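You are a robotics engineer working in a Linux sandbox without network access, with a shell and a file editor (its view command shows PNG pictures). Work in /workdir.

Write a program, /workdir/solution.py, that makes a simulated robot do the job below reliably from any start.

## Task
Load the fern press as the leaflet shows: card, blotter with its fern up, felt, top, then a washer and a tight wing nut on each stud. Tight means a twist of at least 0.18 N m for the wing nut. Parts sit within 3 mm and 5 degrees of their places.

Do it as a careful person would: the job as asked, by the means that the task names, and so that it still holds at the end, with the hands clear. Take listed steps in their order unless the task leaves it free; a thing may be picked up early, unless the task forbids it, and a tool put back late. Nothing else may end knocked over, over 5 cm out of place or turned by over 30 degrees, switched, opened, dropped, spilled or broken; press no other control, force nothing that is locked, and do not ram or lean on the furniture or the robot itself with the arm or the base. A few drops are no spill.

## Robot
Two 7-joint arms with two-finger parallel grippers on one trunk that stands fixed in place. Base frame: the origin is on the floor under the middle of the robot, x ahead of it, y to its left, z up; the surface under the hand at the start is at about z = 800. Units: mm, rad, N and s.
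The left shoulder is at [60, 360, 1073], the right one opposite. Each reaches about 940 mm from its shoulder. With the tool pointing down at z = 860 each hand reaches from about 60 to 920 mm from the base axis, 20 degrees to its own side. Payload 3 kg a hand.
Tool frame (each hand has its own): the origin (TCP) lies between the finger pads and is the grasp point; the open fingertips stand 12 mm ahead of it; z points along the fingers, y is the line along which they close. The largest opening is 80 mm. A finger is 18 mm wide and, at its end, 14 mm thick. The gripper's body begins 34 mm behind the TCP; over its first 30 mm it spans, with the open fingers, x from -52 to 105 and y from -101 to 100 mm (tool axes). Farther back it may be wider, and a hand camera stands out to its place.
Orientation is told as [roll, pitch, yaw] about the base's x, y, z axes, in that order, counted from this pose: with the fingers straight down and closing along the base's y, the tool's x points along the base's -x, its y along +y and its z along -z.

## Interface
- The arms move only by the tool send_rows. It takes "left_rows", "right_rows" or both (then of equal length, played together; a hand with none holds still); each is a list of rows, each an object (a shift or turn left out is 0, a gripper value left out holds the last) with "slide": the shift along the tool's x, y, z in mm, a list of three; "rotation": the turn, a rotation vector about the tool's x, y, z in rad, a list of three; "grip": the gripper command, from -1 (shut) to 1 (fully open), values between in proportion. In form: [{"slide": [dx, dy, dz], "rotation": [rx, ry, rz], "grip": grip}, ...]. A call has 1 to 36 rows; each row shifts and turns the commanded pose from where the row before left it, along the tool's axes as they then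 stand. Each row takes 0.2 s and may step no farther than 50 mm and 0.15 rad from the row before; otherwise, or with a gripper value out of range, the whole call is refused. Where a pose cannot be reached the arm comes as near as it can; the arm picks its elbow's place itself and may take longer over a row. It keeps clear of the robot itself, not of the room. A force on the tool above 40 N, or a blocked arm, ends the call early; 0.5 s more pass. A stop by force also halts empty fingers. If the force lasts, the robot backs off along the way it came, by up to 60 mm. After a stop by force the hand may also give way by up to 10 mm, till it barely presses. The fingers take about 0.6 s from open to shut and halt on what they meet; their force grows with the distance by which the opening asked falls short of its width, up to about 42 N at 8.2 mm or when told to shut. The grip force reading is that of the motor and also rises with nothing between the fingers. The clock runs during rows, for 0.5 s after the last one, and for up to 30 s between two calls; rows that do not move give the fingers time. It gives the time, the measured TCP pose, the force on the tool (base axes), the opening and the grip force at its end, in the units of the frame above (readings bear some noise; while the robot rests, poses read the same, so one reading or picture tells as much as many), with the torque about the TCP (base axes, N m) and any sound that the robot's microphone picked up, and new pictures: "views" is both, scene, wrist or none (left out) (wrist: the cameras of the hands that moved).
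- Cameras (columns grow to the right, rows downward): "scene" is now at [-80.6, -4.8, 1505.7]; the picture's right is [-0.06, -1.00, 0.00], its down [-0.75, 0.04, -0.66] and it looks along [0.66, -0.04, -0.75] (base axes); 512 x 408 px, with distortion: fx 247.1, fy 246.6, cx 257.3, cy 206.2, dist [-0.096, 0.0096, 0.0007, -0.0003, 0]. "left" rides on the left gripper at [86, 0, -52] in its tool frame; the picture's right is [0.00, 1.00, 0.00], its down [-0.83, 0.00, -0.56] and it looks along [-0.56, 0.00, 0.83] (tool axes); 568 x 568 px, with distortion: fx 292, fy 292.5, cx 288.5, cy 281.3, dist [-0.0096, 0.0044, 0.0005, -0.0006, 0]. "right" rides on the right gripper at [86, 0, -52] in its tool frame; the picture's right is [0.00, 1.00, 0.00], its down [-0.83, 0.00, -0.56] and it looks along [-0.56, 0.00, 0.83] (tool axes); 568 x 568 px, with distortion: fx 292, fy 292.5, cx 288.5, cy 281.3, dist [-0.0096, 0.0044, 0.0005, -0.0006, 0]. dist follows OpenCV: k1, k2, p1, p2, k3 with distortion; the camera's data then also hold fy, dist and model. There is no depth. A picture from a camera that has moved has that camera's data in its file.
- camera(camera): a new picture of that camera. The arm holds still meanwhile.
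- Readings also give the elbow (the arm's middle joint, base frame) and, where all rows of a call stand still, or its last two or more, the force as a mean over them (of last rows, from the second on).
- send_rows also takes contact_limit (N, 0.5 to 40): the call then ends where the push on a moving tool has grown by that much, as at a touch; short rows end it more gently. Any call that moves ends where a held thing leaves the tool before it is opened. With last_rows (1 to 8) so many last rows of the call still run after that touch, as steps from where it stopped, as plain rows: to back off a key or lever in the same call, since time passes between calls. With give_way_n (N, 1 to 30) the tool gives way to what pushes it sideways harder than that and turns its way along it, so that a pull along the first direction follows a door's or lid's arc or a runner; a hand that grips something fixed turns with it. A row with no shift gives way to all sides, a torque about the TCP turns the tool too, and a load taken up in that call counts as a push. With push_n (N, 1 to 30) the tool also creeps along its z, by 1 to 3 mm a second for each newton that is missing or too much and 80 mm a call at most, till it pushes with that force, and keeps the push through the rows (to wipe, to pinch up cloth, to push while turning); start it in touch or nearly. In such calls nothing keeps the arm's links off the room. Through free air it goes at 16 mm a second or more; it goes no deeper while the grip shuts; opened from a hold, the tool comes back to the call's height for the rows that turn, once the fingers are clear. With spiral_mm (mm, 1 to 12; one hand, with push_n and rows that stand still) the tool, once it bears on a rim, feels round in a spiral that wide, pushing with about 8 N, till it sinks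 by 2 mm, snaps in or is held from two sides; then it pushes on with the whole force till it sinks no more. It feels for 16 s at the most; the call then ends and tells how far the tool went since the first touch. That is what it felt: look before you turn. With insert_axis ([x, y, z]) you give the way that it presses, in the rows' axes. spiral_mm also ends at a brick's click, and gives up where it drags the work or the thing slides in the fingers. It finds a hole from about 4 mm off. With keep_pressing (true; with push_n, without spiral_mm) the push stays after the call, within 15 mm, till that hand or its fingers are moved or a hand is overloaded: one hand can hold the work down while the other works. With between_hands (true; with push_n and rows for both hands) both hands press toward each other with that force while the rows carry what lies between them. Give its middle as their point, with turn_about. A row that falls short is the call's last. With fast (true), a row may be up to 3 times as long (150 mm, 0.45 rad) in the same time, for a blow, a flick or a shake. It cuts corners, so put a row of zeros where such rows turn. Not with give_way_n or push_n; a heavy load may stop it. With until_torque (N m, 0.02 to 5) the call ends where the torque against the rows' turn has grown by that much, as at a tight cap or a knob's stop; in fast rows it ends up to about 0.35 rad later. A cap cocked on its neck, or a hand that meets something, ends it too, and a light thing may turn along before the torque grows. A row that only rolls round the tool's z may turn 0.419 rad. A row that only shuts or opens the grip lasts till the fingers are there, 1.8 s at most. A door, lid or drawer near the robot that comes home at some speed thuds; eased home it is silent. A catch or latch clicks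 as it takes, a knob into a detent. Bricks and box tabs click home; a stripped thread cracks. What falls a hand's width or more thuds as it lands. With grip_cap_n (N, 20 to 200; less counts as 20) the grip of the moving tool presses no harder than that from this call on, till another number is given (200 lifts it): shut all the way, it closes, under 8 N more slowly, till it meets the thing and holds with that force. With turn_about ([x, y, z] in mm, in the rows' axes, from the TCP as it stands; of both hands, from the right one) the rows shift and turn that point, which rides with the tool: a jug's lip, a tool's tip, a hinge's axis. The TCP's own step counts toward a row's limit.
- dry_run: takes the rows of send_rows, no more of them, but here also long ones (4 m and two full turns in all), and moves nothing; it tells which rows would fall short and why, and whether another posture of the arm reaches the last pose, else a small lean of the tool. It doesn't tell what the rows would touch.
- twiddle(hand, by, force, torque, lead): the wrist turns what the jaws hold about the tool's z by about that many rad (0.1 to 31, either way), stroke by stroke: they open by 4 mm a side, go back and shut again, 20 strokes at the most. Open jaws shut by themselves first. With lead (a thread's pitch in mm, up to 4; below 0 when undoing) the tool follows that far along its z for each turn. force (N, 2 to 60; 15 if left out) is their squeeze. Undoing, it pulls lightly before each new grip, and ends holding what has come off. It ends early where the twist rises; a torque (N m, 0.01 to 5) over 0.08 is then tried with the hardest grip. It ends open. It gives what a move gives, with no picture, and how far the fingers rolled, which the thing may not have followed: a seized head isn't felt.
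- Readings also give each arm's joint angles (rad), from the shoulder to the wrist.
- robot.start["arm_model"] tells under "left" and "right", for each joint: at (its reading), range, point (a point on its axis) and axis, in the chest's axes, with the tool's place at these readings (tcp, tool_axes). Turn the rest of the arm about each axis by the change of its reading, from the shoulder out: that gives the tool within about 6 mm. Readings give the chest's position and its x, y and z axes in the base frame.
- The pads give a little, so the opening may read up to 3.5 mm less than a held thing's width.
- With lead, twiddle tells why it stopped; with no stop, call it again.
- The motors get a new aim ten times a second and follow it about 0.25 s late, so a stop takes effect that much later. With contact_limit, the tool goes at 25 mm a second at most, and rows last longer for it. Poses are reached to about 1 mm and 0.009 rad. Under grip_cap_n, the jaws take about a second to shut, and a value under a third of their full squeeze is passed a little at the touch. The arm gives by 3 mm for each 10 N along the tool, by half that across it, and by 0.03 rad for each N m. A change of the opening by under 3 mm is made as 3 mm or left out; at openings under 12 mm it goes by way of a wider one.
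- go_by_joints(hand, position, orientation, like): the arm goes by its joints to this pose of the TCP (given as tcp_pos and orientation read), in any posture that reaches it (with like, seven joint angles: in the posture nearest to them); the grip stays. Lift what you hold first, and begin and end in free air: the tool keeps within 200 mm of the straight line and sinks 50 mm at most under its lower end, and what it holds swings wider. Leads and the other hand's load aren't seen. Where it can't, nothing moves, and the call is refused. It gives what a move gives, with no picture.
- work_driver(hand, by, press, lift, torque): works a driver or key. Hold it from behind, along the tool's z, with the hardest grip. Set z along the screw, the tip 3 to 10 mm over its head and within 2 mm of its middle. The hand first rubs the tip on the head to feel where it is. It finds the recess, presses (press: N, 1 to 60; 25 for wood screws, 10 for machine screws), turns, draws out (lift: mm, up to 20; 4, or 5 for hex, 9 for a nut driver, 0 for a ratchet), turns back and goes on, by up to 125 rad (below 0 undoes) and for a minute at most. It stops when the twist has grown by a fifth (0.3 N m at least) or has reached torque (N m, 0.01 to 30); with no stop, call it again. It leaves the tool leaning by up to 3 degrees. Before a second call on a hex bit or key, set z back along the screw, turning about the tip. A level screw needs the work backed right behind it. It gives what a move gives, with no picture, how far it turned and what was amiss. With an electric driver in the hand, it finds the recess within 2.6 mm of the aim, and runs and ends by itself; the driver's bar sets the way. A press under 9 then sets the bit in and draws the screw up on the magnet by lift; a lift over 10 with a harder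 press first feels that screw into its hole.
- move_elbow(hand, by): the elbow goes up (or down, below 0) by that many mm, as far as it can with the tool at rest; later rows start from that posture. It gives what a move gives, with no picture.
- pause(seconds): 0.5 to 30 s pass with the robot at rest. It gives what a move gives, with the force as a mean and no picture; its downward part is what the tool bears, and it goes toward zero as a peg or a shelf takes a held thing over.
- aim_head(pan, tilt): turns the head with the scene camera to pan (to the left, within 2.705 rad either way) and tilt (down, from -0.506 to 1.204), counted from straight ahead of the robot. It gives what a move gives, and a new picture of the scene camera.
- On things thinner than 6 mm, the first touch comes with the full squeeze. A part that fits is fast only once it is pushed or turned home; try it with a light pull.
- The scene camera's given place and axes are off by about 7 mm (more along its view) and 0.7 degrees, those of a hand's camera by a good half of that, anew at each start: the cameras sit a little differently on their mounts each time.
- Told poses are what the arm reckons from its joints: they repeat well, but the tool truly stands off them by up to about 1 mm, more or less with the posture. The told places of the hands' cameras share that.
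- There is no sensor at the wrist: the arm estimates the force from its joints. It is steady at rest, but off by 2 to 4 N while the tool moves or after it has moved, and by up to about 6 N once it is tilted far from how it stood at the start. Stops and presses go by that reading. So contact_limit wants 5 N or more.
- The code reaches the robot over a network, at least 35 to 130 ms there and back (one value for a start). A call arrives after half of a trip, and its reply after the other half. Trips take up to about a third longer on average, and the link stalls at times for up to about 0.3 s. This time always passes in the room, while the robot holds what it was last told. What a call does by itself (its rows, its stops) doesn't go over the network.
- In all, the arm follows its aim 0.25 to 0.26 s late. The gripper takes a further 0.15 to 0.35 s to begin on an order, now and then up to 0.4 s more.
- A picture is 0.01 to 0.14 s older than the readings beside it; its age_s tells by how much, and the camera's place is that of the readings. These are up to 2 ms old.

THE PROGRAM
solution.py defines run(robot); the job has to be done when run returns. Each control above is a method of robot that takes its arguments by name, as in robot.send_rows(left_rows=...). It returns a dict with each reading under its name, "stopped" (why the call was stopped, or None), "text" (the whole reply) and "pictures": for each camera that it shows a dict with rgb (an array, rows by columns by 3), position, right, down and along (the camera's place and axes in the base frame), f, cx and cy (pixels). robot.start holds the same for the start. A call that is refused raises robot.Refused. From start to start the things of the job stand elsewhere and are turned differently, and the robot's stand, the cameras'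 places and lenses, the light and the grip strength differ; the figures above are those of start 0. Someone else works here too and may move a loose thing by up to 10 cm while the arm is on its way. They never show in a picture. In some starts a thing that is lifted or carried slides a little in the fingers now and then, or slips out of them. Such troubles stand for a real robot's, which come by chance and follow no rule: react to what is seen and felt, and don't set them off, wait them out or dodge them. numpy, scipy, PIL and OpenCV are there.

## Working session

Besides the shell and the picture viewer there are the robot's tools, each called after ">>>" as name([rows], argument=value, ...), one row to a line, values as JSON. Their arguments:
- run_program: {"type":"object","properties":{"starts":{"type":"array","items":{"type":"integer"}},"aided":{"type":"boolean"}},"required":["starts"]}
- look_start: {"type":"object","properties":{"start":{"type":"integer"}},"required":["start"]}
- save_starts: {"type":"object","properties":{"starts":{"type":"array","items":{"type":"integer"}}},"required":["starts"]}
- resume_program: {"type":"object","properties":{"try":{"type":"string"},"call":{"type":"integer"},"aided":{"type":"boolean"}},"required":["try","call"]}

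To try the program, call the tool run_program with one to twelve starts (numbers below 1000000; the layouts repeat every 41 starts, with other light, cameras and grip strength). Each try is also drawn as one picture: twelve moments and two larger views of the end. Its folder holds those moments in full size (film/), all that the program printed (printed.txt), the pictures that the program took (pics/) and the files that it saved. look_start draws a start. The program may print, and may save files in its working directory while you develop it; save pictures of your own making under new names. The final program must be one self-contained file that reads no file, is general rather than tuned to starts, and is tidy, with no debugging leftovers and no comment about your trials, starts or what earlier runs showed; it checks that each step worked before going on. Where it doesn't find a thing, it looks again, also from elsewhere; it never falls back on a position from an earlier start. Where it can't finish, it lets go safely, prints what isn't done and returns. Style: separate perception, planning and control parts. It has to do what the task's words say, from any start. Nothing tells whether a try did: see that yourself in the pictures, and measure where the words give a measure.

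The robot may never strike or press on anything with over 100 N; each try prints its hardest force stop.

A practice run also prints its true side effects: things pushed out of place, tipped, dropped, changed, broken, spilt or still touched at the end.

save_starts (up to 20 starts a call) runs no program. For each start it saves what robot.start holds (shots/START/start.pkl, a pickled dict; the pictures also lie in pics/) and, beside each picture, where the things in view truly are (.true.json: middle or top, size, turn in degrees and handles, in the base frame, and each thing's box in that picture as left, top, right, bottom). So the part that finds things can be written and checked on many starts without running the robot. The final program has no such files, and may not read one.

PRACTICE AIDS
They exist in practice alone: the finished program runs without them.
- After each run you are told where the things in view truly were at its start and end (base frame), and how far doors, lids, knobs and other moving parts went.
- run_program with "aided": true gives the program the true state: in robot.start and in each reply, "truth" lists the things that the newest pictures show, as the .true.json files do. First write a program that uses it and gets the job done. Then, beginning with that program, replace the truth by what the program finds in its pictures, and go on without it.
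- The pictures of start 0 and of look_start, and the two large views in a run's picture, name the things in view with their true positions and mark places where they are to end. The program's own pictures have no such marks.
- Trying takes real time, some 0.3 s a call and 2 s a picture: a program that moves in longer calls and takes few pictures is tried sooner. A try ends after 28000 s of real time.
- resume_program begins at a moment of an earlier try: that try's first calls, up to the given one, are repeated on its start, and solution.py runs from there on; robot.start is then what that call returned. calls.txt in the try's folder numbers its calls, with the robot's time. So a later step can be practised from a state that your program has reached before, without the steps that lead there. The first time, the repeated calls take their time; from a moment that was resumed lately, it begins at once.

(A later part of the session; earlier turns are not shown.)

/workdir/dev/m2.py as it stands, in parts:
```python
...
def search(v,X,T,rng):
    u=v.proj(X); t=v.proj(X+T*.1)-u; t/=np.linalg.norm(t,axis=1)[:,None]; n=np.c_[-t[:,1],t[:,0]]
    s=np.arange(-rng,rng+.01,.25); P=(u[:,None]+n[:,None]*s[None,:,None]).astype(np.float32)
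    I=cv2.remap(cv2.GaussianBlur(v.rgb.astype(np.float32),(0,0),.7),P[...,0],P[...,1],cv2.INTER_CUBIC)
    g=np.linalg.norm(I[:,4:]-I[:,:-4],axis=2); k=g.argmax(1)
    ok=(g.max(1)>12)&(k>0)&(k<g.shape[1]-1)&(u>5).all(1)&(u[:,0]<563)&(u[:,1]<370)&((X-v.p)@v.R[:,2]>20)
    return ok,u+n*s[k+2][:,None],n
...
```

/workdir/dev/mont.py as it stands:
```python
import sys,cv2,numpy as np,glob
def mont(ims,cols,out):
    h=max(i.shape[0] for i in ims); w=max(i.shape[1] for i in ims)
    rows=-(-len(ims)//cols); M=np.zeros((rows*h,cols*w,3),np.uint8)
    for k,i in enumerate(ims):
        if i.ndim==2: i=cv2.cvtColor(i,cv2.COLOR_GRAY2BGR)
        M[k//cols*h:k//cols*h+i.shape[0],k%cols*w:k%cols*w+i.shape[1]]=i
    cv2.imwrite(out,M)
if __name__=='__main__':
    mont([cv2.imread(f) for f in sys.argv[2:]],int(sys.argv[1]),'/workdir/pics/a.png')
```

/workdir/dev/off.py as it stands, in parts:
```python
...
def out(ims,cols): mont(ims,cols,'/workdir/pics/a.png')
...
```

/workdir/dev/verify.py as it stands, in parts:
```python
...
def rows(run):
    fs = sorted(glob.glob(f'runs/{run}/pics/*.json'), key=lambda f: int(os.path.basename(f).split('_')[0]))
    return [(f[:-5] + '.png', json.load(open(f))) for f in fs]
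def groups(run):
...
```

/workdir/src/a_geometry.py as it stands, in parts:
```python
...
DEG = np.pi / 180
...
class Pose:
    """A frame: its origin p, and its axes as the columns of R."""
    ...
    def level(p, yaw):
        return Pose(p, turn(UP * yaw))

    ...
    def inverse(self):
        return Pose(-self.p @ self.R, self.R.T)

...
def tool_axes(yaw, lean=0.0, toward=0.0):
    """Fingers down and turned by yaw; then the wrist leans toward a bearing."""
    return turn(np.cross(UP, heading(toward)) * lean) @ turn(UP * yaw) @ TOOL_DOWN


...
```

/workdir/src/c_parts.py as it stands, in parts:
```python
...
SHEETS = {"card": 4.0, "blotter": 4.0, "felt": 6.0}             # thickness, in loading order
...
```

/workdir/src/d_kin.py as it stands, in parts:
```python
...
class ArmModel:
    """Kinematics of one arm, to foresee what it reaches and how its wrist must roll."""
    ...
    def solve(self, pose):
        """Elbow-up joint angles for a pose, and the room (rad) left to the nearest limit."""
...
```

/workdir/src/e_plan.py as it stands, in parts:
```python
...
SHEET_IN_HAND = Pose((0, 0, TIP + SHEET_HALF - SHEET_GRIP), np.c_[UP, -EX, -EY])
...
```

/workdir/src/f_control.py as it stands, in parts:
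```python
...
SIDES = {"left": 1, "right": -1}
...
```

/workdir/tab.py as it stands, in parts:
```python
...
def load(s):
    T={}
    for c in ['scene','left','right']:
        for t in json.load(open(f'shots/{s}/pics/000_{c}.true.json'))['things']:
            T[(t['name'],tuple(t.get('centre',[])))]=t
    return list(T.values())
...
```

View /workdir/pics/verA.png

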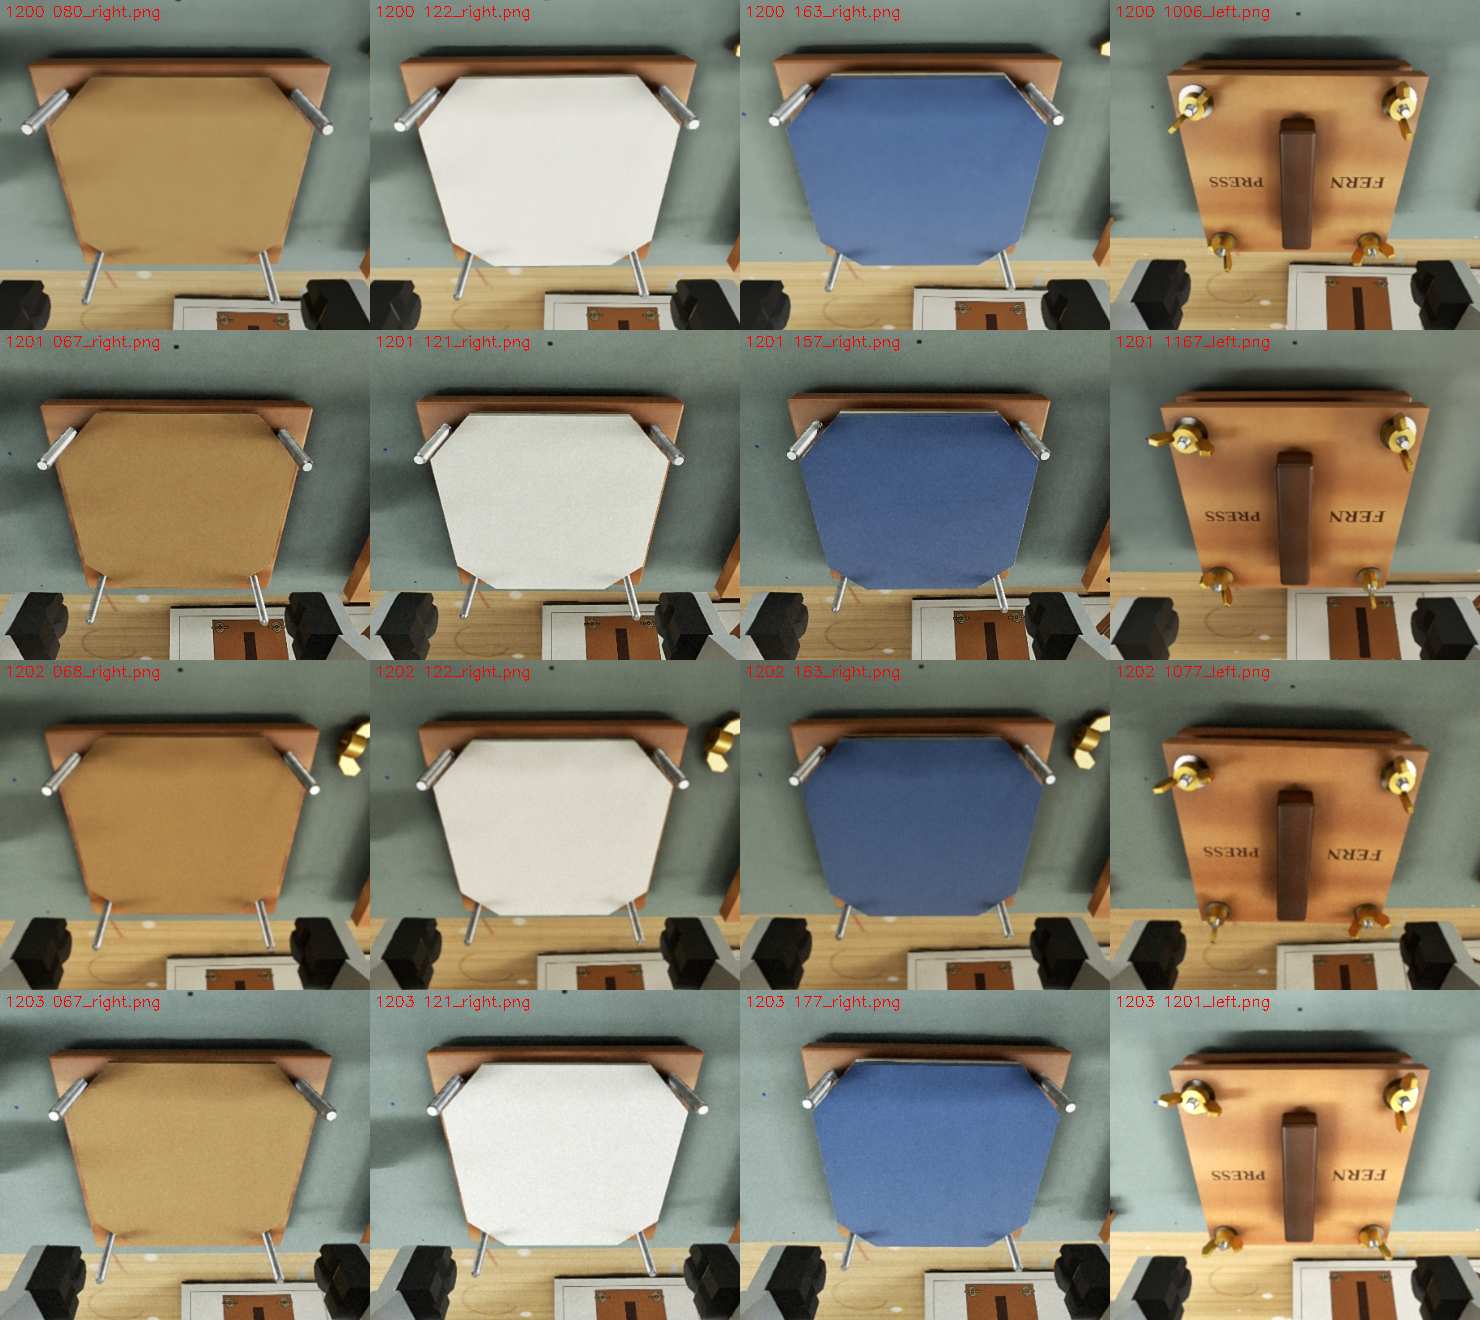

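View /workdir/pics/verB.png

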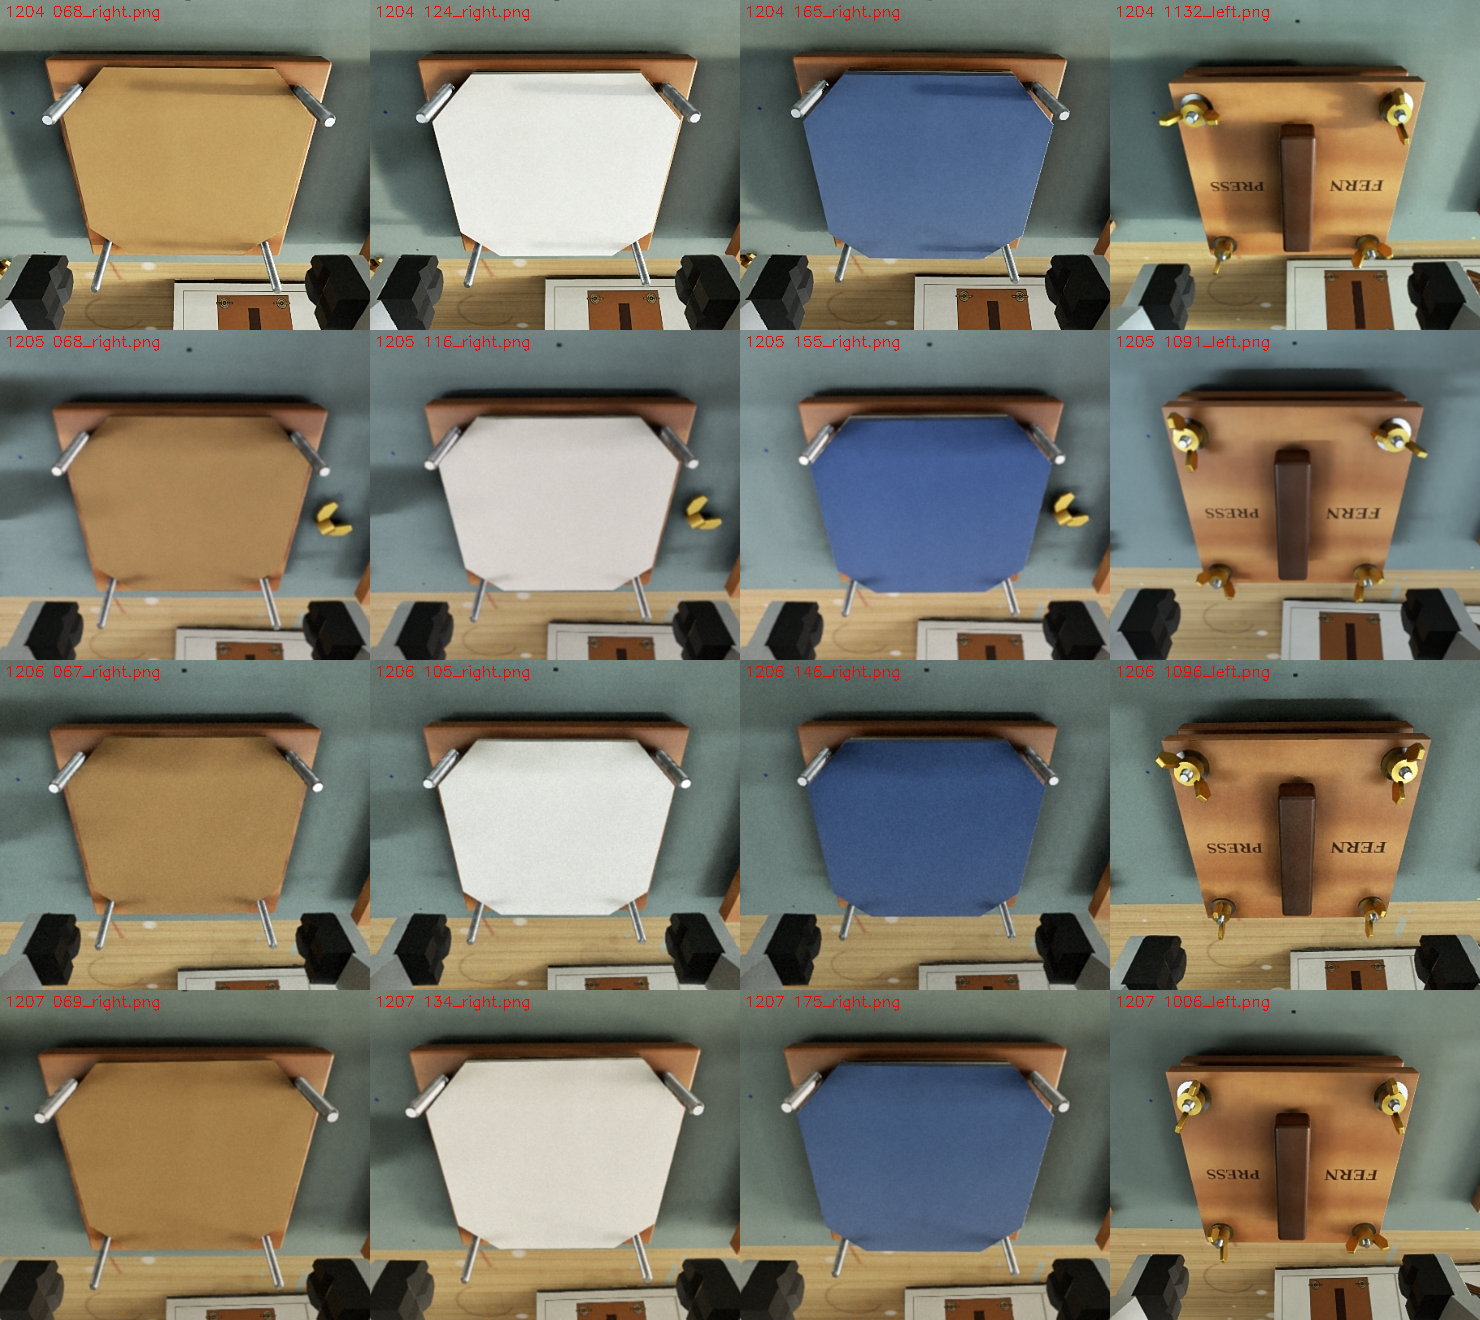

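View /workdir/pics/verC.png

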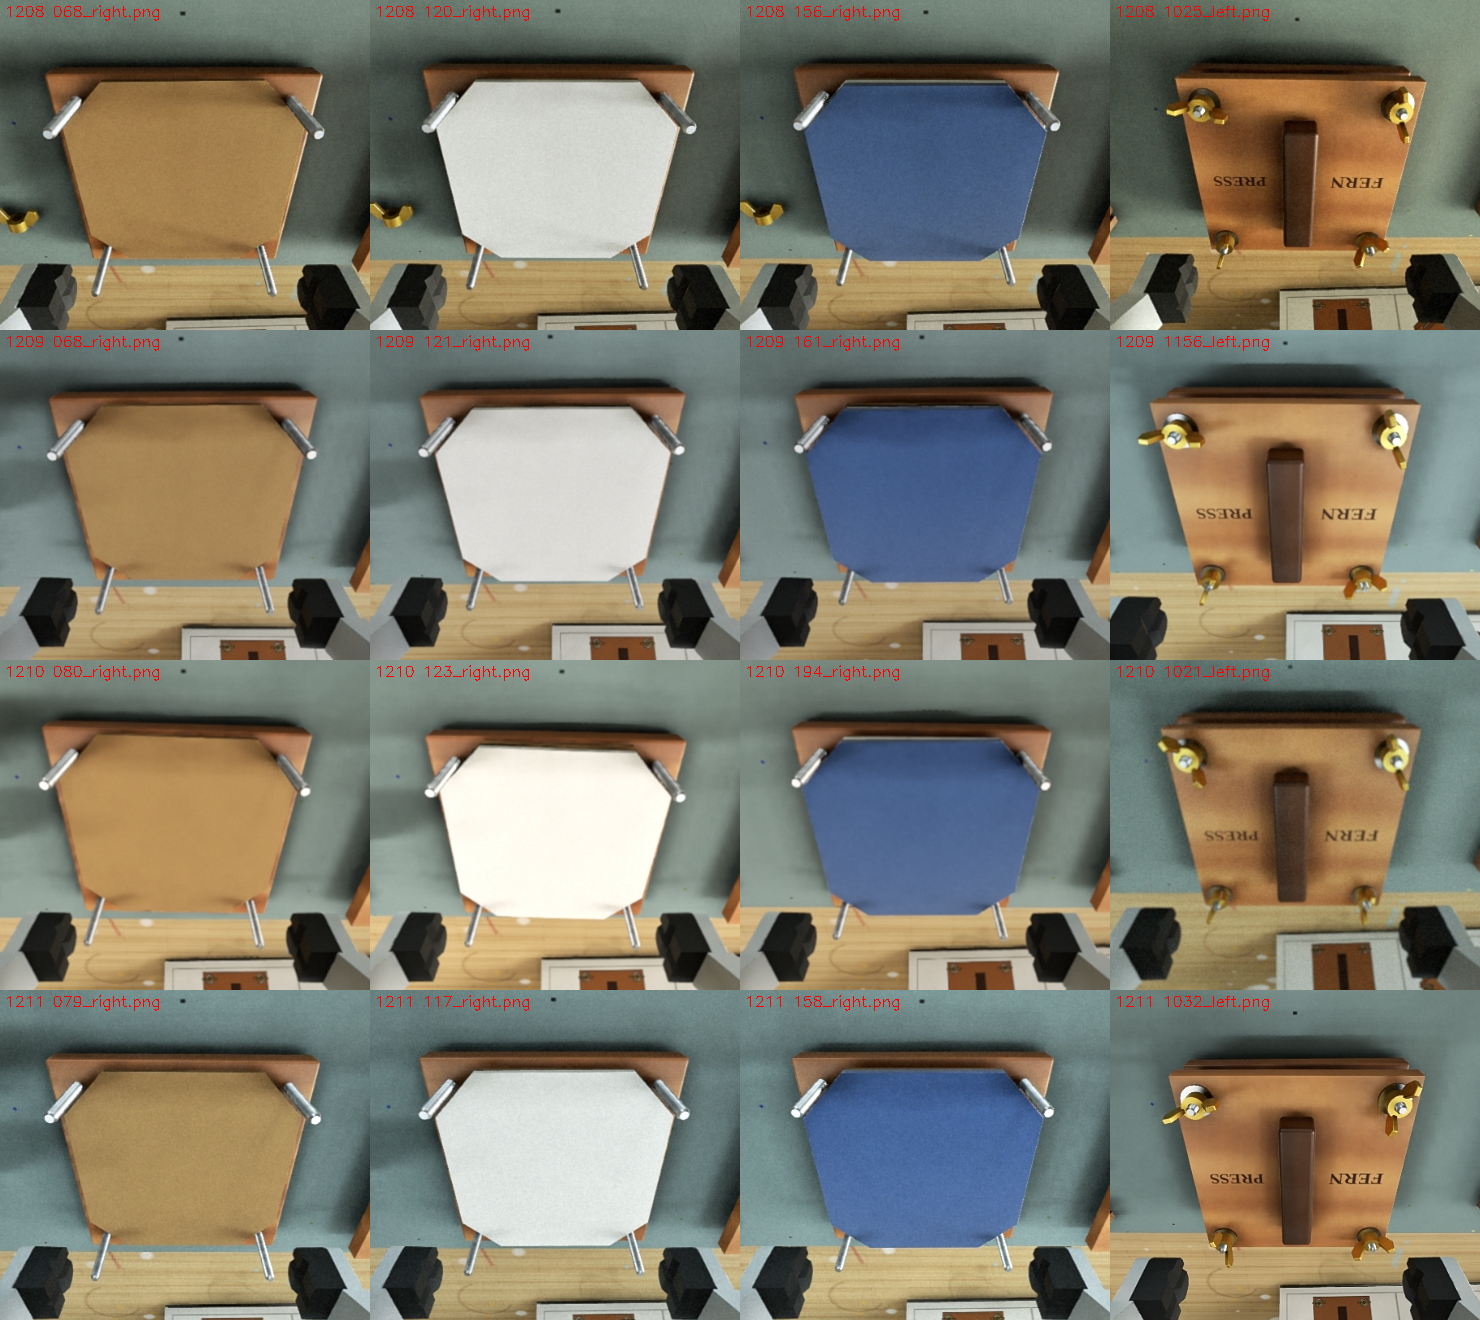

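```bash
cd /workdir && ls bak; grep -n "flip = \|flips = \|shows_fern" bak/src_0[23]*/*.py | cut -c1-190
python3 - <<'EOF'
import sys; sys.path.insert(0,'dev')
import cv2, numpy as np, glob, os
from verify import rows, groups
ims=[]
for f,j in rows('035_start1200'):
    n=int(os.path.basename(f).split('_')[0])
    if 31<=n<=36 or 81<=n<=110:
        im=cv2.resize(cv2.imread(f),(330,330)); cv2.putText(im,os.path.basename(f),(4,16),0,0.5,(0,0,255),1); ims.append(im)
ims=ims[:10]
while len(ims)<10: ims.append(np.zeros_like(ims[0]))
for run in [sorted(glob.glob(f'runs/{r}_*'))[0][5:] for r in ('030','031','032','033','034')]:
    try:
        f=groups(run)[1][0]; im=cv2.resize(cv2.imread(f),(330,330))
    except Exception as e: im=np.zeros_like(ims[0])
    cv2.putText(im,run,(4,16),0,0.5,(0,0,255),1); ims.append(im)
cv2.imwrite('pics/fern1.png',np.vstack([np.hstack(ims[i:i+5]) for i in (0,5,10)]))
EOF
```

```text
final_035.py
final_a.py
src_026
src_028
src_029
src_032
src_033
src_034
bak/src_026/c_parts.py:183:def shows_fern(view, sheet):
bak/src_026/g_job.py:138:        flip = name == "blotter" and shows_fern(view, sheet)
bak/src_028/c_parts.py:185:def shows_fern(view, sheet):
bak/src_028/g_job.py:194:        flip = name == "blotter" and shows_fern(view, sheet)
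bak/src_029/c_parts.py:184:def shows_fern(view, sheet):
bak/src_029/g_job.py:193:        flip = name == "blotter" and shows_fern(view, sheet)
bak/src_032/c_parts.py:237:def shows_fern(view, sheet):
bak/src_032/g_job.py:197:        flip = name == "blotter" and shows_fern(view, sheet)
bak/src_032/g_job.py:245:        flips = (False, True)
bak/src_032/g_job.py:247:            flips = (shows_fern(view, sheet) != (sheet.local(view.pose.p)[2] > 0),)
bak/src_033/c_parts.py:234:def shows_fern(view, sheet):
bak/src_033/g_job.py:197:        flip = name != "blotter" or shows_fern(view, sheet)
bak/src_033/g_job.py:245:        flips = (False, True)
bak/src_033/g_job.py:247:            flips = (shows_fern(view, sheet) != (sheet.local(view.pose.p)[2] > 0),)
bak/src_034/c_parts.py:234:def shows_fern(view, sheet):
bak/src_034/g_job.py:196:        flip = name != "blotter" or shows_fern(view, sheet)
bak/src_034/g_job.py:244:        flips = (False, True)
bak/src_034/g_job.py:246:            flips = (shows_fern(view, sheet) != (sheet.local(view.pose.p)[2] > 0),)
```

View /workdir/pics/fern1.png

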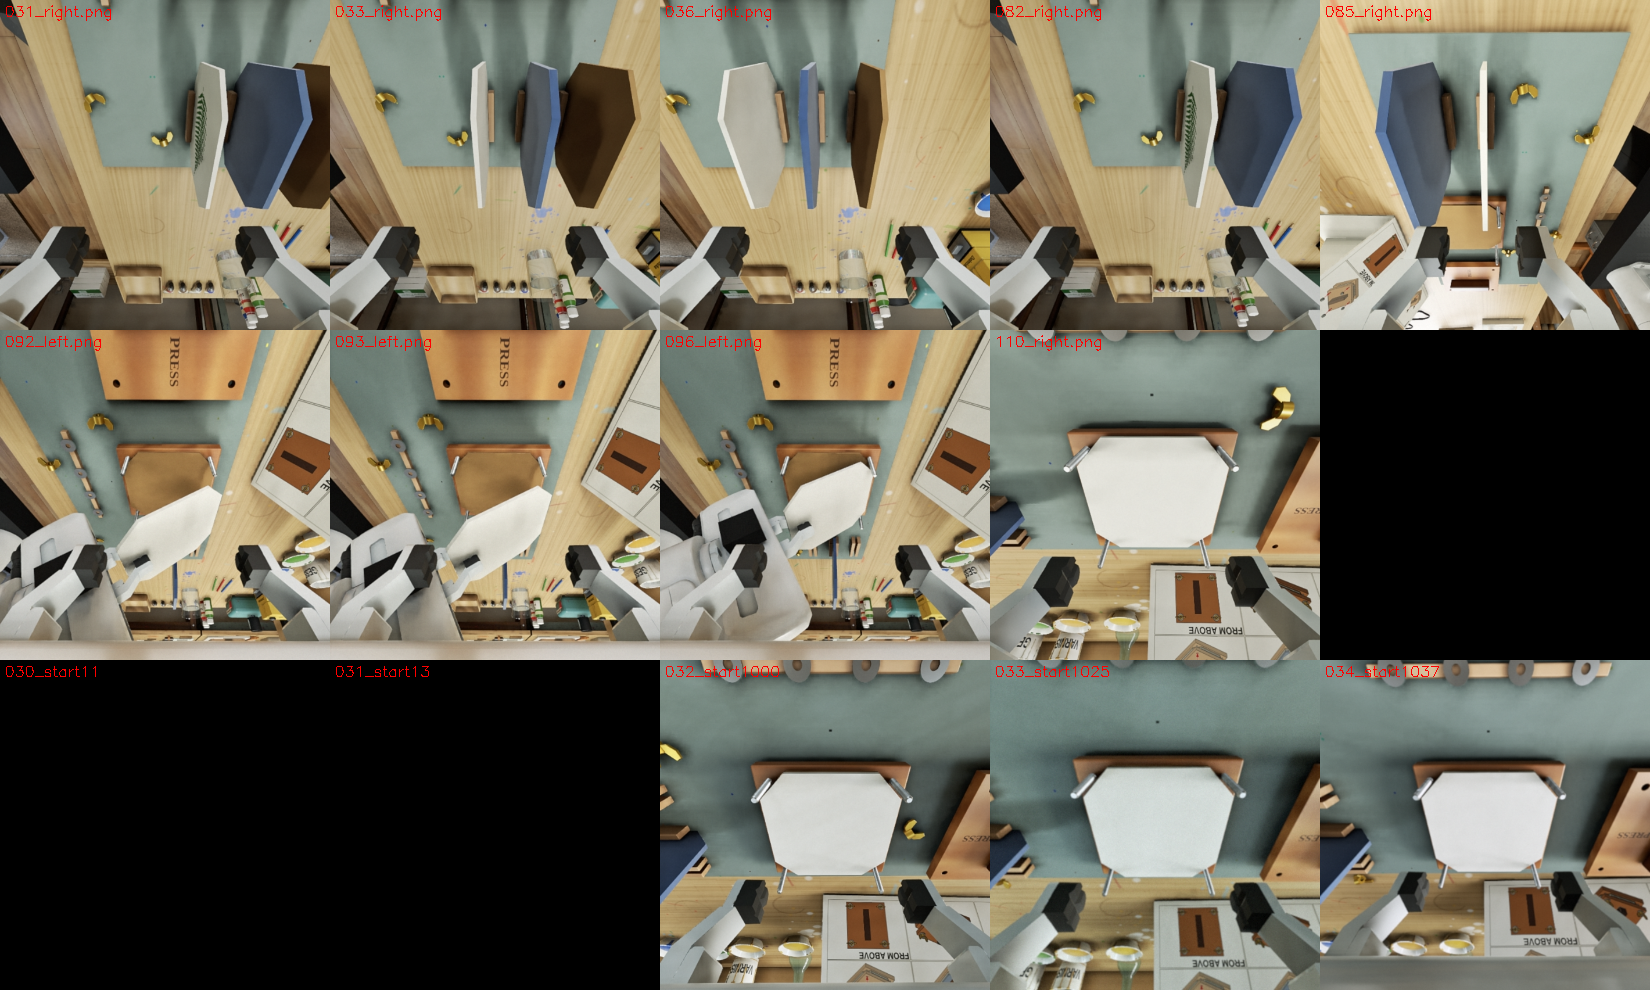

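```bash
cd /workdir
ls pics | grep -i leaf; python3 - <<'EOF'
import sys; sys.path.insert(0,'dev')
import cv2, numpy as np, glob, os, json
from verify import rows
def proj(j,P):
    d=P-np.array(j['position']); x,y,z=d@np.array(j['right']),d@np.array(j['down']),d@np.array(j['along'])
    z=np.maximum(z,1e-3); x=x/z;y=y/z; k=j['dist']; r=x*x+y*y; s=1+r*(k[0]+r*k[1])
    return np.stack([x*s*j['f']+j['cx'],y*s*j['fy']+j['cy']],-1)
best=[]
for run,c in (('035_start1200',(879,149,933)),('035_start1203',(826,255,933)),('035_start1204',(861,200,933))):
    for f,j in rows(run):
        P=np.array(c,float)+(30,-120,70)
        p=proj(j,P); 
        if 'scene' not in f and 40<p[0]<528 and 40<p[1]<500: best.append((np.linalg.norm(P-j['position']),f,p))
best.sort(key=lambda b:b[0]); print(best[:6])
ims=[]
for run in ('035_start1203','035_start1207'):
    im=cv2.imread(f'runs/{run}/pics/004_scene.png')[70:270,130:400]
    ims.append(cv2.resize(im,None,fx=3.3,fy=3.3,interpolation=cv2.INTER_CUBIC))
cv2.imwrite('pics/leaf_new.png',np.hstack(ims))
EOF
```

```text
[(np.float64(434.7613828297081), 'runs/035_start1204/pics/000_left.png', array([190.2230422 , 436.73924113])), (np.float64(558.8004563348172), 'runs/035_start1200/pics/000_right.png', array([527.79286528, 464.53513643]))]
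```

View /workdir/pics/leaf_new.png

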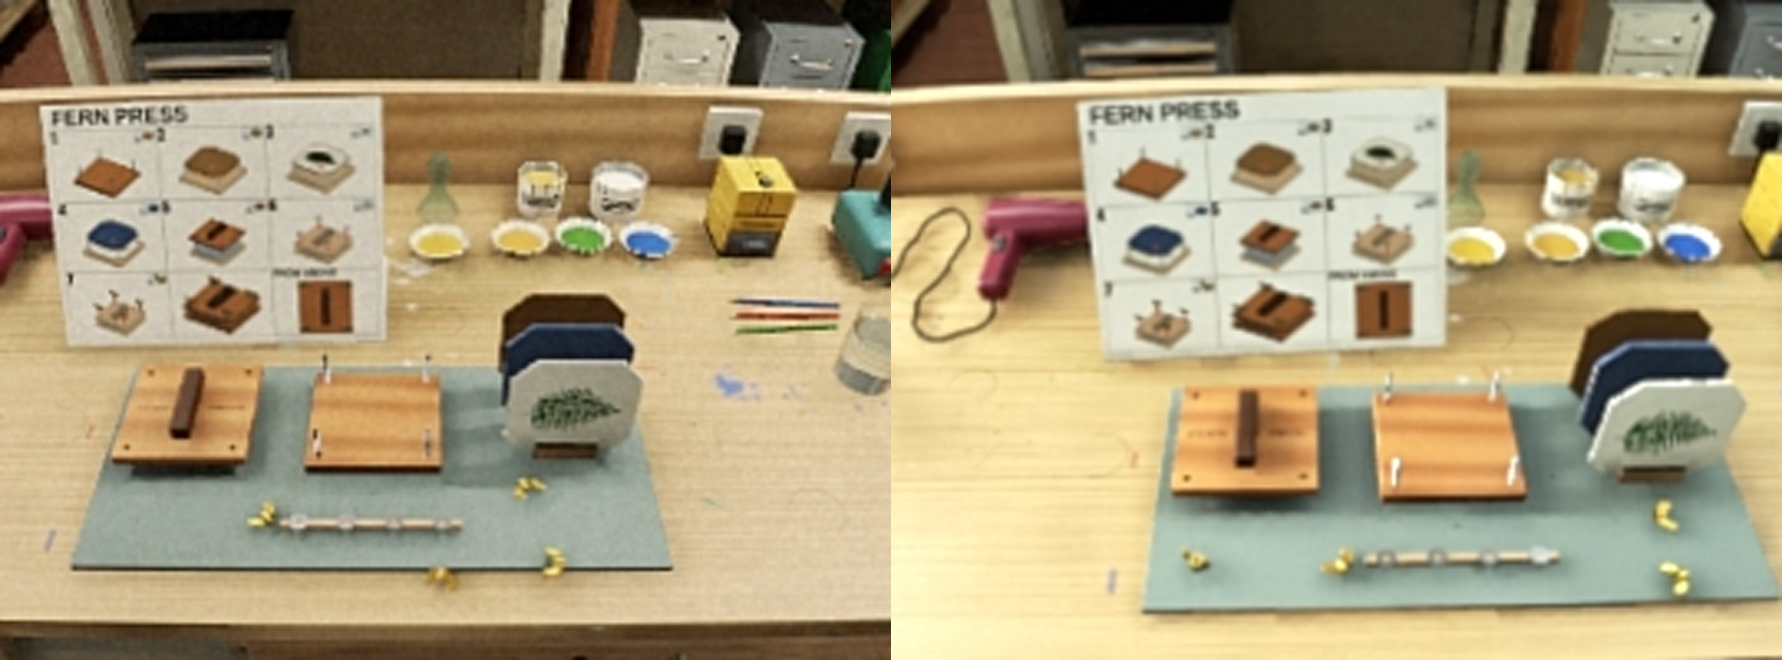

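```bash
cd /workdir && ls dev src && cat dev/wrap.py dev/after1.py dev/notight.py dev/ed.py lg.sh; cat dev/off.py
```

```text
dev:
after1.py
aid.py
base0.py
cal0.npy
cal0left.npy
cal0right.npy
cam.py
dropsheet.py
e1.py
e2.py
e3.py
e4.py
e5.py
e6.py
ed.py
half.py
j1.py
m1.py
m2.py
m3.py
mem.py
mont.py
n1.py
n2.py
n3.py
n4.py
n5.py
n6.py
n7.py
n8.py
n9.py
notight.py
off.py
p1.py
s1.py
s2.py
s3.py
s4.py
s5.py
s6.py
show.py
t1.py
t2.py
t3.py
v.py
verify.py
w1.py
w10.py
w11.py
w12.py
w2.py
w3.py
w4.py
w5.py
w6.py
w7.py
w8.py
w9.py
wrap.py

src:
a_geometry.py
b_vision.py
c_parts.py
c_xnuts.py
d_kin.py
e_plan.py
f_control.py
g_job.py


# ---- development logging
import pickle, sys, time, traceback
LOG = []
def _caller(skip=()):
    f = sys._getframe(2); names = []
    while f and len(names) < 2:
        n = f.f_code.co_name
        if n not in ('view', 'look', 'circle', 'call', 'attempt', '<listcomp>', '<lambda>', 'play', 'move', 'travel', '_view', '_call') + skip: names.append(n)
        f = f.f_back
    return '<'.join(names)
def _instrument():
    call = Link.call
    def _call(self, c, **k):
        r = call(self, c, **k); Link.now = self.readings["clock"]; Link.n = getattr(Link, 'n', 0) + 1
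        x = [l[:150] for l in r['text'].split('\n') if not l.startswith(('left_', 'right_', 'clock', 'chest', 'head', 'stops so far', 'taken', 'left joints', 'right joints')) and 'changed by as much' not in l]
        if x: print('   !!', _caller(), x)
        if c == 'camera':
            pic = dict(r['pictures'][k['camera']]); pic['png'] = cv2.imencode('.png', pic.pop('rgb'))[1]
            job = getattr(Job, 'me', None); h = k['camera']
            cam = job.hands[h].camera if job and h in job.hands else None
            LOG.append(dict(tag=_caller(), n=Link.n, cam=h, pic=pic, truth=r.get('truth'), mount=cam and dict(cam.mount.pose.__dict__), gains=cam and cam.gains,
                            place=_dump(job.place) if job and job.place else None,
                            read={a: b for a, b in self.readings.items() if a not in ('pictures', 'arm_model', 'truth')}))
        return r
    Link.call = _call
    g = globals(); old = g['sure']
    def sure2(body, what, *a, **k):
        if body is not None: print(f'  [{len(LOG)-1}] {what} {body.match:.2f}', body.pose.p, f'yaw {body.pose.yaw/DEG:.1f} tilt {body.pose.tilt/DEG:.1f}')
        return old(body, what, *a, **k)
    g['sure'] = sure2
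    import builtins
    T0 = time.time()
    g['print'] = lambda *a, **k: builtins.print(f"{getattr(Link,'now',0):.0f}s r{time.time()-T0:.0f} #{getattr(Link,'n',0)}", *a, **k)
    init = Job.__init__
    def init2(self, robot): Job.me = None; init(self, robot); Job.me = self
    Job.__init__ = init2
def _dump(x):
    if isinstance(x, Pose): return {'POSE': (x.p.copy(), x.R.copy())}
    if isinstance(x, Workplace): return _dump(x.__dict__)
    if isinstance(x, dict): return {k: _dump(v) for k, v in x.items()}
    if isinstance(x, (list, tuple, set)): return type(x)(_dump(v) for v in x)
    return x
def _load(x):
    if isinstance(x, dict): return Pose(*x['POSE']) if 'POSE' in x else {k: _load(v) for k, v in x.items()}
    if isinstance(x, (list, tuple, set)): return type(x)(_load(v) for v in x)
    return x
_run = run
def run(robot):
    np.set_printoptions(suppress=True, linewidth=200, precision=1)
    real = sys.stdout; sys.stdout = open('out.txt', 'w', buffering=1); t0 = time.time()
    _instrument()
    for part in (globals().get('_main', _run), globals().get('_after')):
        try: part and part(robot)
        except Exception: traceback.print_exc(limit=-4, file=sys.stdout)
    print('END real', round(time.time() - t0), 'cpu', round(time.process_time()), 'pictures', len(LOG))
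    pickle.dump(LOG, open('log.pkl', 'wb')); sys.stdout = real
def _after(robot):
    job = Job.me
    if job.place.tight == STUD_NUMBERS and SECOND:
        print('SECOND PASS'); job.place.tight -= set(SECOND); job.straight = False; job.run(); job.finish()
    hand = job.hands['left']; hand.look(job.place.deck.p, 200); hand.look(job.place.deck.p, 200, -np.pi/2, 35*DEG); hand.park()
SECOND = (2, 3)
SECOND = ()
def _no_tight(self): self.place.tight = set(STUD_NUMBERS)
Job.tighten_side = _no_tight
def sub(f,a,b,n=1):
    f='/workdir/src/'+{'A':'a_geometry','B':'b_vision','C':'c_parts','N':'c_xnuts','K':'d_kin','P':'e_plan','F':'f_control','J':'g_job'}[f]+'.py'
    s=open(f).read(); assert a in s,(f,a); open(f,'w').write(s.replace(a,b,n))
def between(f,a,b,new):
    f='/workdir/src/'+{'A':'a_geometry','B':'b_vision','C':'c_parts','N':'c_xnuts','K':'d_kin','P':'e_plan','F':'f_control','J':'g_job'}[f]+'.py'
    s=open(f).read(); i=s.index(a); j=s.index(b,i+1) if b else len(s); open(f,'w').write(s[:i]+new+s[j:])
A,B,C,N,K,P,F,J='ABCNKPFJ'
#!/bin/bash
# lg.sh RUN [from-pattern] : compact log after the top is on
f=/workdir/runs/$1/out.txt
awk -v p="${2:- nut [01]\\\\.}" 'f||$0~p{f=1;print}' $f | sed -E 's/ r[0-9]+ / /; s/ +/ /g; s/Setback while trying to [a-z ]*:/SB/; s/; the commanded.*//; s/ tilt 0.0$//; s/\[ /[/g' | cut -c1-${W:-130}
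import sys,pickle,glob,time,os
sys.path.insert(0,'/workdir/dev'); sys.path.insert(0,'/workdir')
from mont import mont
for _f in sorted(glob.glob('/workdir/src/*.py')): exec(compile(open(_f).read(),_f,'exec'))
np.set_printoptions(suppress=True,linewidth=200,precision=2)
def loadlog(r): return pickle.load(open(f'/workdir/runs/{r}/log.pkl','rb'))
def mkview(e,cams):
    h=e['cam']; tool=None; op=0
    if h!='scene': tool=Pose(e['read'][h+'_tcp_pos'],Rotation.from_euler('xyz',e['read'][h+'_orientation']).as_matrix()@TOOL_DOWN); op=e['read'][h+'_opening']
    v=View(e['pic'],cams[h],tool,op); v.e=e; return v
def draw(v,bodies,zoom=2,around=None,size=None):
    im=cv2.resize(v.e['pic']['rgb'][...,::-1],None,fx=zoom,fy=zoom,interpolation=cv2.INTER_CUBIC).copy()
    for b in bodies:
        P,T=b.shape.seen_from(v.pose.p,b.pose); s=v.shows(P)|(b.pose is v.tool)|b.in_front
        if not s.any(): continue
        n,m,c=v.edges_near(P[s],T[s],1)
        for u,mm,cc in zip(v.project(P[s]),m,c):
            cv2.circle(im,tuple((((u+.5)*zoom-.5)*16).astype(int).tolist()),20,(0,255,0) if abs(mm)<1 and cc>.3 else (0,0,255),-1,cv2.LINE_AA,4)
    if around is not None:
        c=(v.project(np.array(around,float))+.5)*zoom
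        im=cv2.getRectSubPix(im,size,tuple(np.round(c)-.5))
    return im
def ortho(v,o,ex,ey,n,m):
    i,j=np.meshgrid(np.arange(n)-n//2,np.arange(m)-m//2)
    uv=v.project(np.asarray(o)+i[...,None]*np.asarray(ex)+j[...,None]*np.asarray(ey)).astype(np.float32)
    return cv2.remap(v.e['pic']['rgb'][...,::-1].copy(),uv[...,0],uv[...,1],cv2.INTER_CUBIC)
def label(im,t): im=im.copy(); cv2.putText(im,str(t),(3,14),0,.5,(0,0,255),1); return im
def calibrated(s,run=None):
    L=loadlog(run or f'009_start{s}'); cams={h:Camera() for h in('left','right','scene')}
    C=pickle.load(open(f'/workdir/runs/009_start{s}/cal.pkl','rb')); B=Pose(**C[1]).at_height(809.3)
    for h in cams: cams[h].mount.pose=Pose(**C[0][h])
    cal=[mkview(e,cams) for e in (loadlog(f'009_start{s}') if run else L) if e['tag']=='cal']
    if 'balance_colours' in globals(): balance_colours(cal[:4],B); balance_colours(cal[4:],B)
    return L,cams,B,cal
def _load(x):
    if isinstance(x, dict): return Pose(*x['POSE']) if 'POSE' in x else {k: _load(v) for k, v in x.items()}
    if isinstance(x, (list, tuple, set)): return type(x)(_load(v) for v in x)
    return x
class Run:
    """Views of a logged try, with the cameras and the workplace as the program had them."""
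    def __init__(s,r): s.name=r; s.L=loadlog(r)
    def tags(s,t): return [i for i,e in enumerate(s.L) if e['tag'].startswith(t)]
    def place(s,i):
        p=Workplace(Pose()); p.__dict__.update(_load(s.L[i]['place'])); return p
    def __getitem__(s,i):
        e=s.L[i]; h=e['cam']
        if 'rgb' not in e['pic']: e=dict(e,pic=dict(e['pic'],rgb=cv2.imdecode(e['pic']['png'],1)))
        c=Camera(); last=[x for x in s.L if x['cam']==h][-1]
        if last['mount']: c.mount.pose=Pose(**last['mount']); c.gains=last['gains']
        v=mkview(e,{h:c})
        if e['place']: v.screens=s.place(i).screens()
        return v
def out(ims,cols): mont(ims,cols,'/workdir/pics/a.png')
def recal(r):
    """Repeats the survey's calibration on the logged pictures and makes the run use it."""
    cams={h:Camera() for h in ('left','right')}; views=[]; guess=r.place(0).base
    for h in cams:
        own=[r[i] for i in r.tags('survey') if r.L[i]['cam']==h][-4:]
        for v in own: cams[h].gains=v.camera.gains; v.camera=cams[h]; v.mask_own_hand()
        base=calibrate(own,guess); guess=base.pose; views+=own
    board=guess.at(*-np.array(BASE_PLACE)); mat=locate(views,MAT,board,10,DEG,LOOSE_SLACK)
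    top=locate(views,TOP,mat.pose.at(*TOP_PLACE),15,2*DEG,LOOSE_SLACK)
    ws=[locate(views[3:]+views[:3],WASHER,mat.pose.at(*at),8,0,(6,6,4,0,0,0)) for at in RAIL_PLACES]
    refine_calibration(views,[base]+[b for b in [mat,top]+ws if b.match>GOOD_MATCH])
    for h in cams: [x for x in r.L if x['cam']==h][-1]['mount']=dict(cams[h].mount.pose.__dict__)
    return {h:dict(cams[h].mount.pose.__dict__) for h in cams}
def Recal(name,fresh=False):
    r=Run(name); f=f'/workdir/runs/{name}/recal.pkl'
    if fresh or not os.path.exists(f): pickle.dump(recal(r),open(f,'wb'))
    for h,m in pickle.load(open(f,'rb')).items(): [x for x in r.L if x['cam']==h][-1]['mount']=m
    return r
```

```bash
cd /workdir && cat > dev/h1.py <<'EOF'
from off import *
import re
# slides of sheets seen so far
D=[]
for f in sorted(glob.glob('runs/03[2-4]_*/out.txt')+glob.glob('runs/02[6-9]_*/out.txt')):
    L=open(f).read().split('\n'); seen=set()
    for i,l in enumerate(L):
        m=re.search(r'held (card|blotter|felt) (\S+) \[(.*?)\] yaw (\S+)',l)
        if m and m[1] not in seen:
            seen.add(m[1]); b=re.search(r'press base \S+ \[(.*?)\]',L[i+1])
            if b: D.append((f[5:-8],m[1],np.array(m[3].split(),float)-np.array(b[1].split(),float),float(m[4]),np.array(b[1].split(),float)))
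for n in SHEETS:
    d=[x for x in D if x[1]==n]; med=np.median([x[2] for x in d],0)
    print(n,len(d),med,[(x[0],(x[2]-med).round(),x[3]) for x in d if np.linalg.norm(x[2]-med)>4 or abs(x[3])>3])
B=np.array([x[4] for x in D]); print(sorted({tuple((b[:2]/25).round()*25) for b in B}))
start=pickle.load(open(sorted(glob.glob('shots/*/start.pkl'))[0],'rb'))
M={h:ArmModel(start,h) for h in SIDES}; print(M['left'].low,M['left'].high)
for a in (0,15,30,45):
  print('lean',a)
  for bx,by in ((475,0),(525,-150),(525,150),(625,-150),(625,100),(675,0)):
    R=tool_axes(np.pi/2,a*DEG,-np.pi/2); sheet=Pose((bx-10,by,809+185),R@SHEET_IN_HAND.R)
    r=sheet@SHEET_IN_HAND.inverse()
    s2=max((sheet@Pose.level((0,0,0),q*np.pi/2) for q in (1,-1)),key=lambda s:-s.R[1,0])
    l=s2@SHEET_IN_HAND.inverse(); l2=l@Pose.level((0,0,0),np.pi)
    out_=[]
    for h,p in (('right',r),('left',l),('left',l2)):
        j,room=M[h].solve(p); out_.append(f'{h[0]} room {room:.2f} q5-7 {j[4:]}')
    print(' ',bx,by,' | '.join(out_))
print(l.R,l.p-sheet.p)
EOF
cd dev && cd .. && PYTHONPATH=dev python3 dev/h1.py
```

```text
Traceback (most recent call last):
  File "/workdir/dev/h1.py", line 1, in <module>
    from off import *
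  File "/workdir/dev/off.py", line 3, in <module>
    from mont import mont
  File "/workdir/dev/mont.py", line 1, in <module>
    import sys,cv2,numpy as np,glob
ModuleNotFoundError: No module named 'cv2'
```

```bash
cd /workdir && echo $PYTHONPATH; python3 dev/h1.py
```

```text
card 62 [  8.    0.1 111.5] []
blotter 62 [  8.5    0.6  115.45] [('034_start1049', array([-1., -7.,  1.]), 0.0)]
felt 61 [  7.6  -0.5 119.3] [('028_start180', array([ 14.,   2., -10.]), 0.4), ('032_start1000', array([-2., -4.,  2.]), -0.7), ('033_start1035', array([14.,  1., -9.]), 1.0)]
[(np.float64(475.0), np.float64(-150.0)), (np.float64(475.0), np.float64(-100.0)), (np.float64(475.0), np.float64(-50.0)), (np.float64(475.0), np.float64(0.0)), (np.float64(525.0), np.float64(-150.0)), (np.float64(525.0), np.float64(-100.0)), (np.float64(525.0), np.float64(-50.0)), (np.float64(525.0), np.float64(0.0)), (np.float64(575.0), np.float64(-50.0)), (np.float64(575.0), np.float64(0.0)), (np.float64(575.0), np.float64(50.0)), (np.float64(625.0), np.float64(-100.0)), (np.float64(625.0), np.float64(-50.0)), (np.float64(625.0), np.float64(0.0)), (np.float64(625.0), np.float64(50.0)), (np.float64(675.0), np.float64(-100.0)), (np.float64(675.0), np.float64(0.0))]
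[-2.86 -1.73 -2.86  0.1  -2.86 -0.58 -3.65] [2.86 1.73 2.86 3.04 2.86 3.12 2.08]
lean 0
  475 0 r room 0.91 q5-7 [ 0.    1.01 -0.84] | l room 0.52 q5-7 [1.84 1.5  0.48] | l room 0.52 q5-7 [ 1.84  1.5  -2.66]
  525 -150 r room 0.77 q5-7 [ 0.    0.99 -1.14] | l room 0.81 q5-7 [2.05 1.29 0.55] | l room 0.81 q5-7 [ 2.05  1.29 -2.59]
  525 150 r room 0.90 q5-7 [ 0.    1.18 -0.73] | l room 0.65 q5-7 [1.5  1.69 0.51] | l room 0.65 q5-7 [ 1.5   1.69 -2.63]
  625 -150 r room 1.11 q5-7 [ 0.    1.05 -1.21] | l room 0.97 q5-7 [1.9  1.23 0.67] | l room 0.97 q5-7 [ 1.9   1.23 -2.48]
  625 100 r room 0.70 q5-7 [ 0.    1.26 -0.88] | l room 0.97 q5-7 [1.6  1.6  0.64] | l room 0.97 q5-7 [ 1.6  1.6 -2.5]
  675 0 r room 0.81 q5-7 [ 0.    1.22 -1.03] | l room 1.15 q5-7 [1.7  1.44 0.71] | l room 1.15 q5-7 [ 1.7   1.44 -2.43]
lean 15
  475 0 r room 0.75 q5-7 [ 0.29  0.79 -1.1 ] | l room 0.52 q5-7 [1.69 1.15 0.65] | l room 0.52 q5-7 [ 1.69  1.15 -2.49]
  525 -150 r room 0.68 q5-7 [ 0.31  0.88 -1.42] | l room 0.90 q5-7 [1.87 0.98 0.73] | l room 0.90 q5-7 [ 1.87  0.98 -2.41]
  525 150 r room 0.94 q5-7 [ 0.24  0.88 -0.92] | l room 0.61 q5-7 [1.38 1.41 0.66] | l room 0.61 q5-7 [ 1.38  1.41 -2.48]
  625 -150 r room 1.02 q5-7 [ 0.31  0.96 -1.47] | l room 1.18 q5-7 [1.68 0.98 0.85] | l room 1.18 q5-7 [ 1.68  0.98 -2.29]
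  625 100 r room 0.96 q5-7 [ 0.25  0.99 -1.06] | l room 0.95 q5-7 [1.45 1.37 0.76] | l room 0.95 q5-7 [ 1.45  1.37 -2.38]
  675 0 r room 1.00 q5-7 [ 0.28  1.02 -1.23] | l room 1.18 q5-7 [1.52 1.22 0.86] | l room 1.18 q5-7 [ 1.52  1.22 -2.28]
lean 30
  475 0 r room 0.64 q5-7 [ 0.69  0.68 -1.46] | l room 0.55 q5-7 [1.47 0.87 0.9 ] | l room 0.55 q5-7 [ 1.47  0.87 -2.24]
  525 -150 r room 0.63 q5-7 [ 0.65  0.88 -1.74] | l room 0.95 q5-7 [1.57 0.73 1.02] | l room 0.95 q5-7 [ 1.57  0.73 -2.12]
  525 150 r room 0.99 q5-7 [ 0.61  0.67 -1.24] | l room 0.60 q5-7 [1.2  1.16 0.85] | l room 0.60 q5-7 [ 1.2   1.16 -2.29]
  625 -150 r room 0.97 q5-7 [ 0.65  0.96 -1.75] | l room 0.94 q5-7 [1.37 0.79 1.14] | l room 1.19 q5-7 [ 1.37  0.79 -2.  ]
  625 100 r room 1.14 q5-7 [ 0.6   0.81 -1.35] | l room 0.95 q5-7 [1.25 1.16 0.94] | l room 0.95 q5-7 [ 1.25  1.16 -2.2 ]
  675 0 r room 1.13 q5-7 [ 0.61  0.92 -1.51] | l room 1.01 q5-7 [1.28 1.03 1.06] | l room 1.20 q5-7 [ 1.28  1.03 -2.08]
lean 45
  475 0 r room 0.58 q5-7 [ 1.13  0.7  -1.88] | l room 0.58 q5-7 [1.13 0.7  1.26] | l room 0.58 q5-7 [ 1.13  0.7  -1.88]
  525 -150 r room 0.61 q5-7 [ 0.96  0.98 -2.04] | l room 0.64 q5-7 [1.12 0.61 1.44] | l room 1.00 q5-7 [ 1.12  0.61 -1.7 ]
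  525 150 r room 1.00 q5-7 [ 1.12  0.61 -1.7 ] | l room 0.60 q5-7 [0.96 0.98 1.1 ] | l room 0.60 q5-7 [ 0.96  0.98 -2.04]
  625 -150 r room 0.94 q5-7 [ 0.95  1.06 -2.02] | l room 0.56 q5-7 [0.96 0.72 1.52] | l room 1.13 q5-7 [ 0.96  0.72 -1.62]
  625 100 r room 1.21 q5-7 [ 1.    0.77 -1.71] | l room 0.90 q5-7 [0.99 0.99 1.17] | l room 0.96 q5-7 [ 0.99  0.99 -1.97]
  675 0 r room 1.20 q5-7 [ 0.96  0.92 -1.81] | l room 0.74 q5-7 [0.96 0.92 1.33] | l room 1.20 q5-7 [ 0.96  0.92 -1.81]
[[ 0.   -1.   -0.  ]
 [-0.71  0.   -0.71]
 [ 0.71  0.   -0.71]] [ 0.   36.77 36.77]
```

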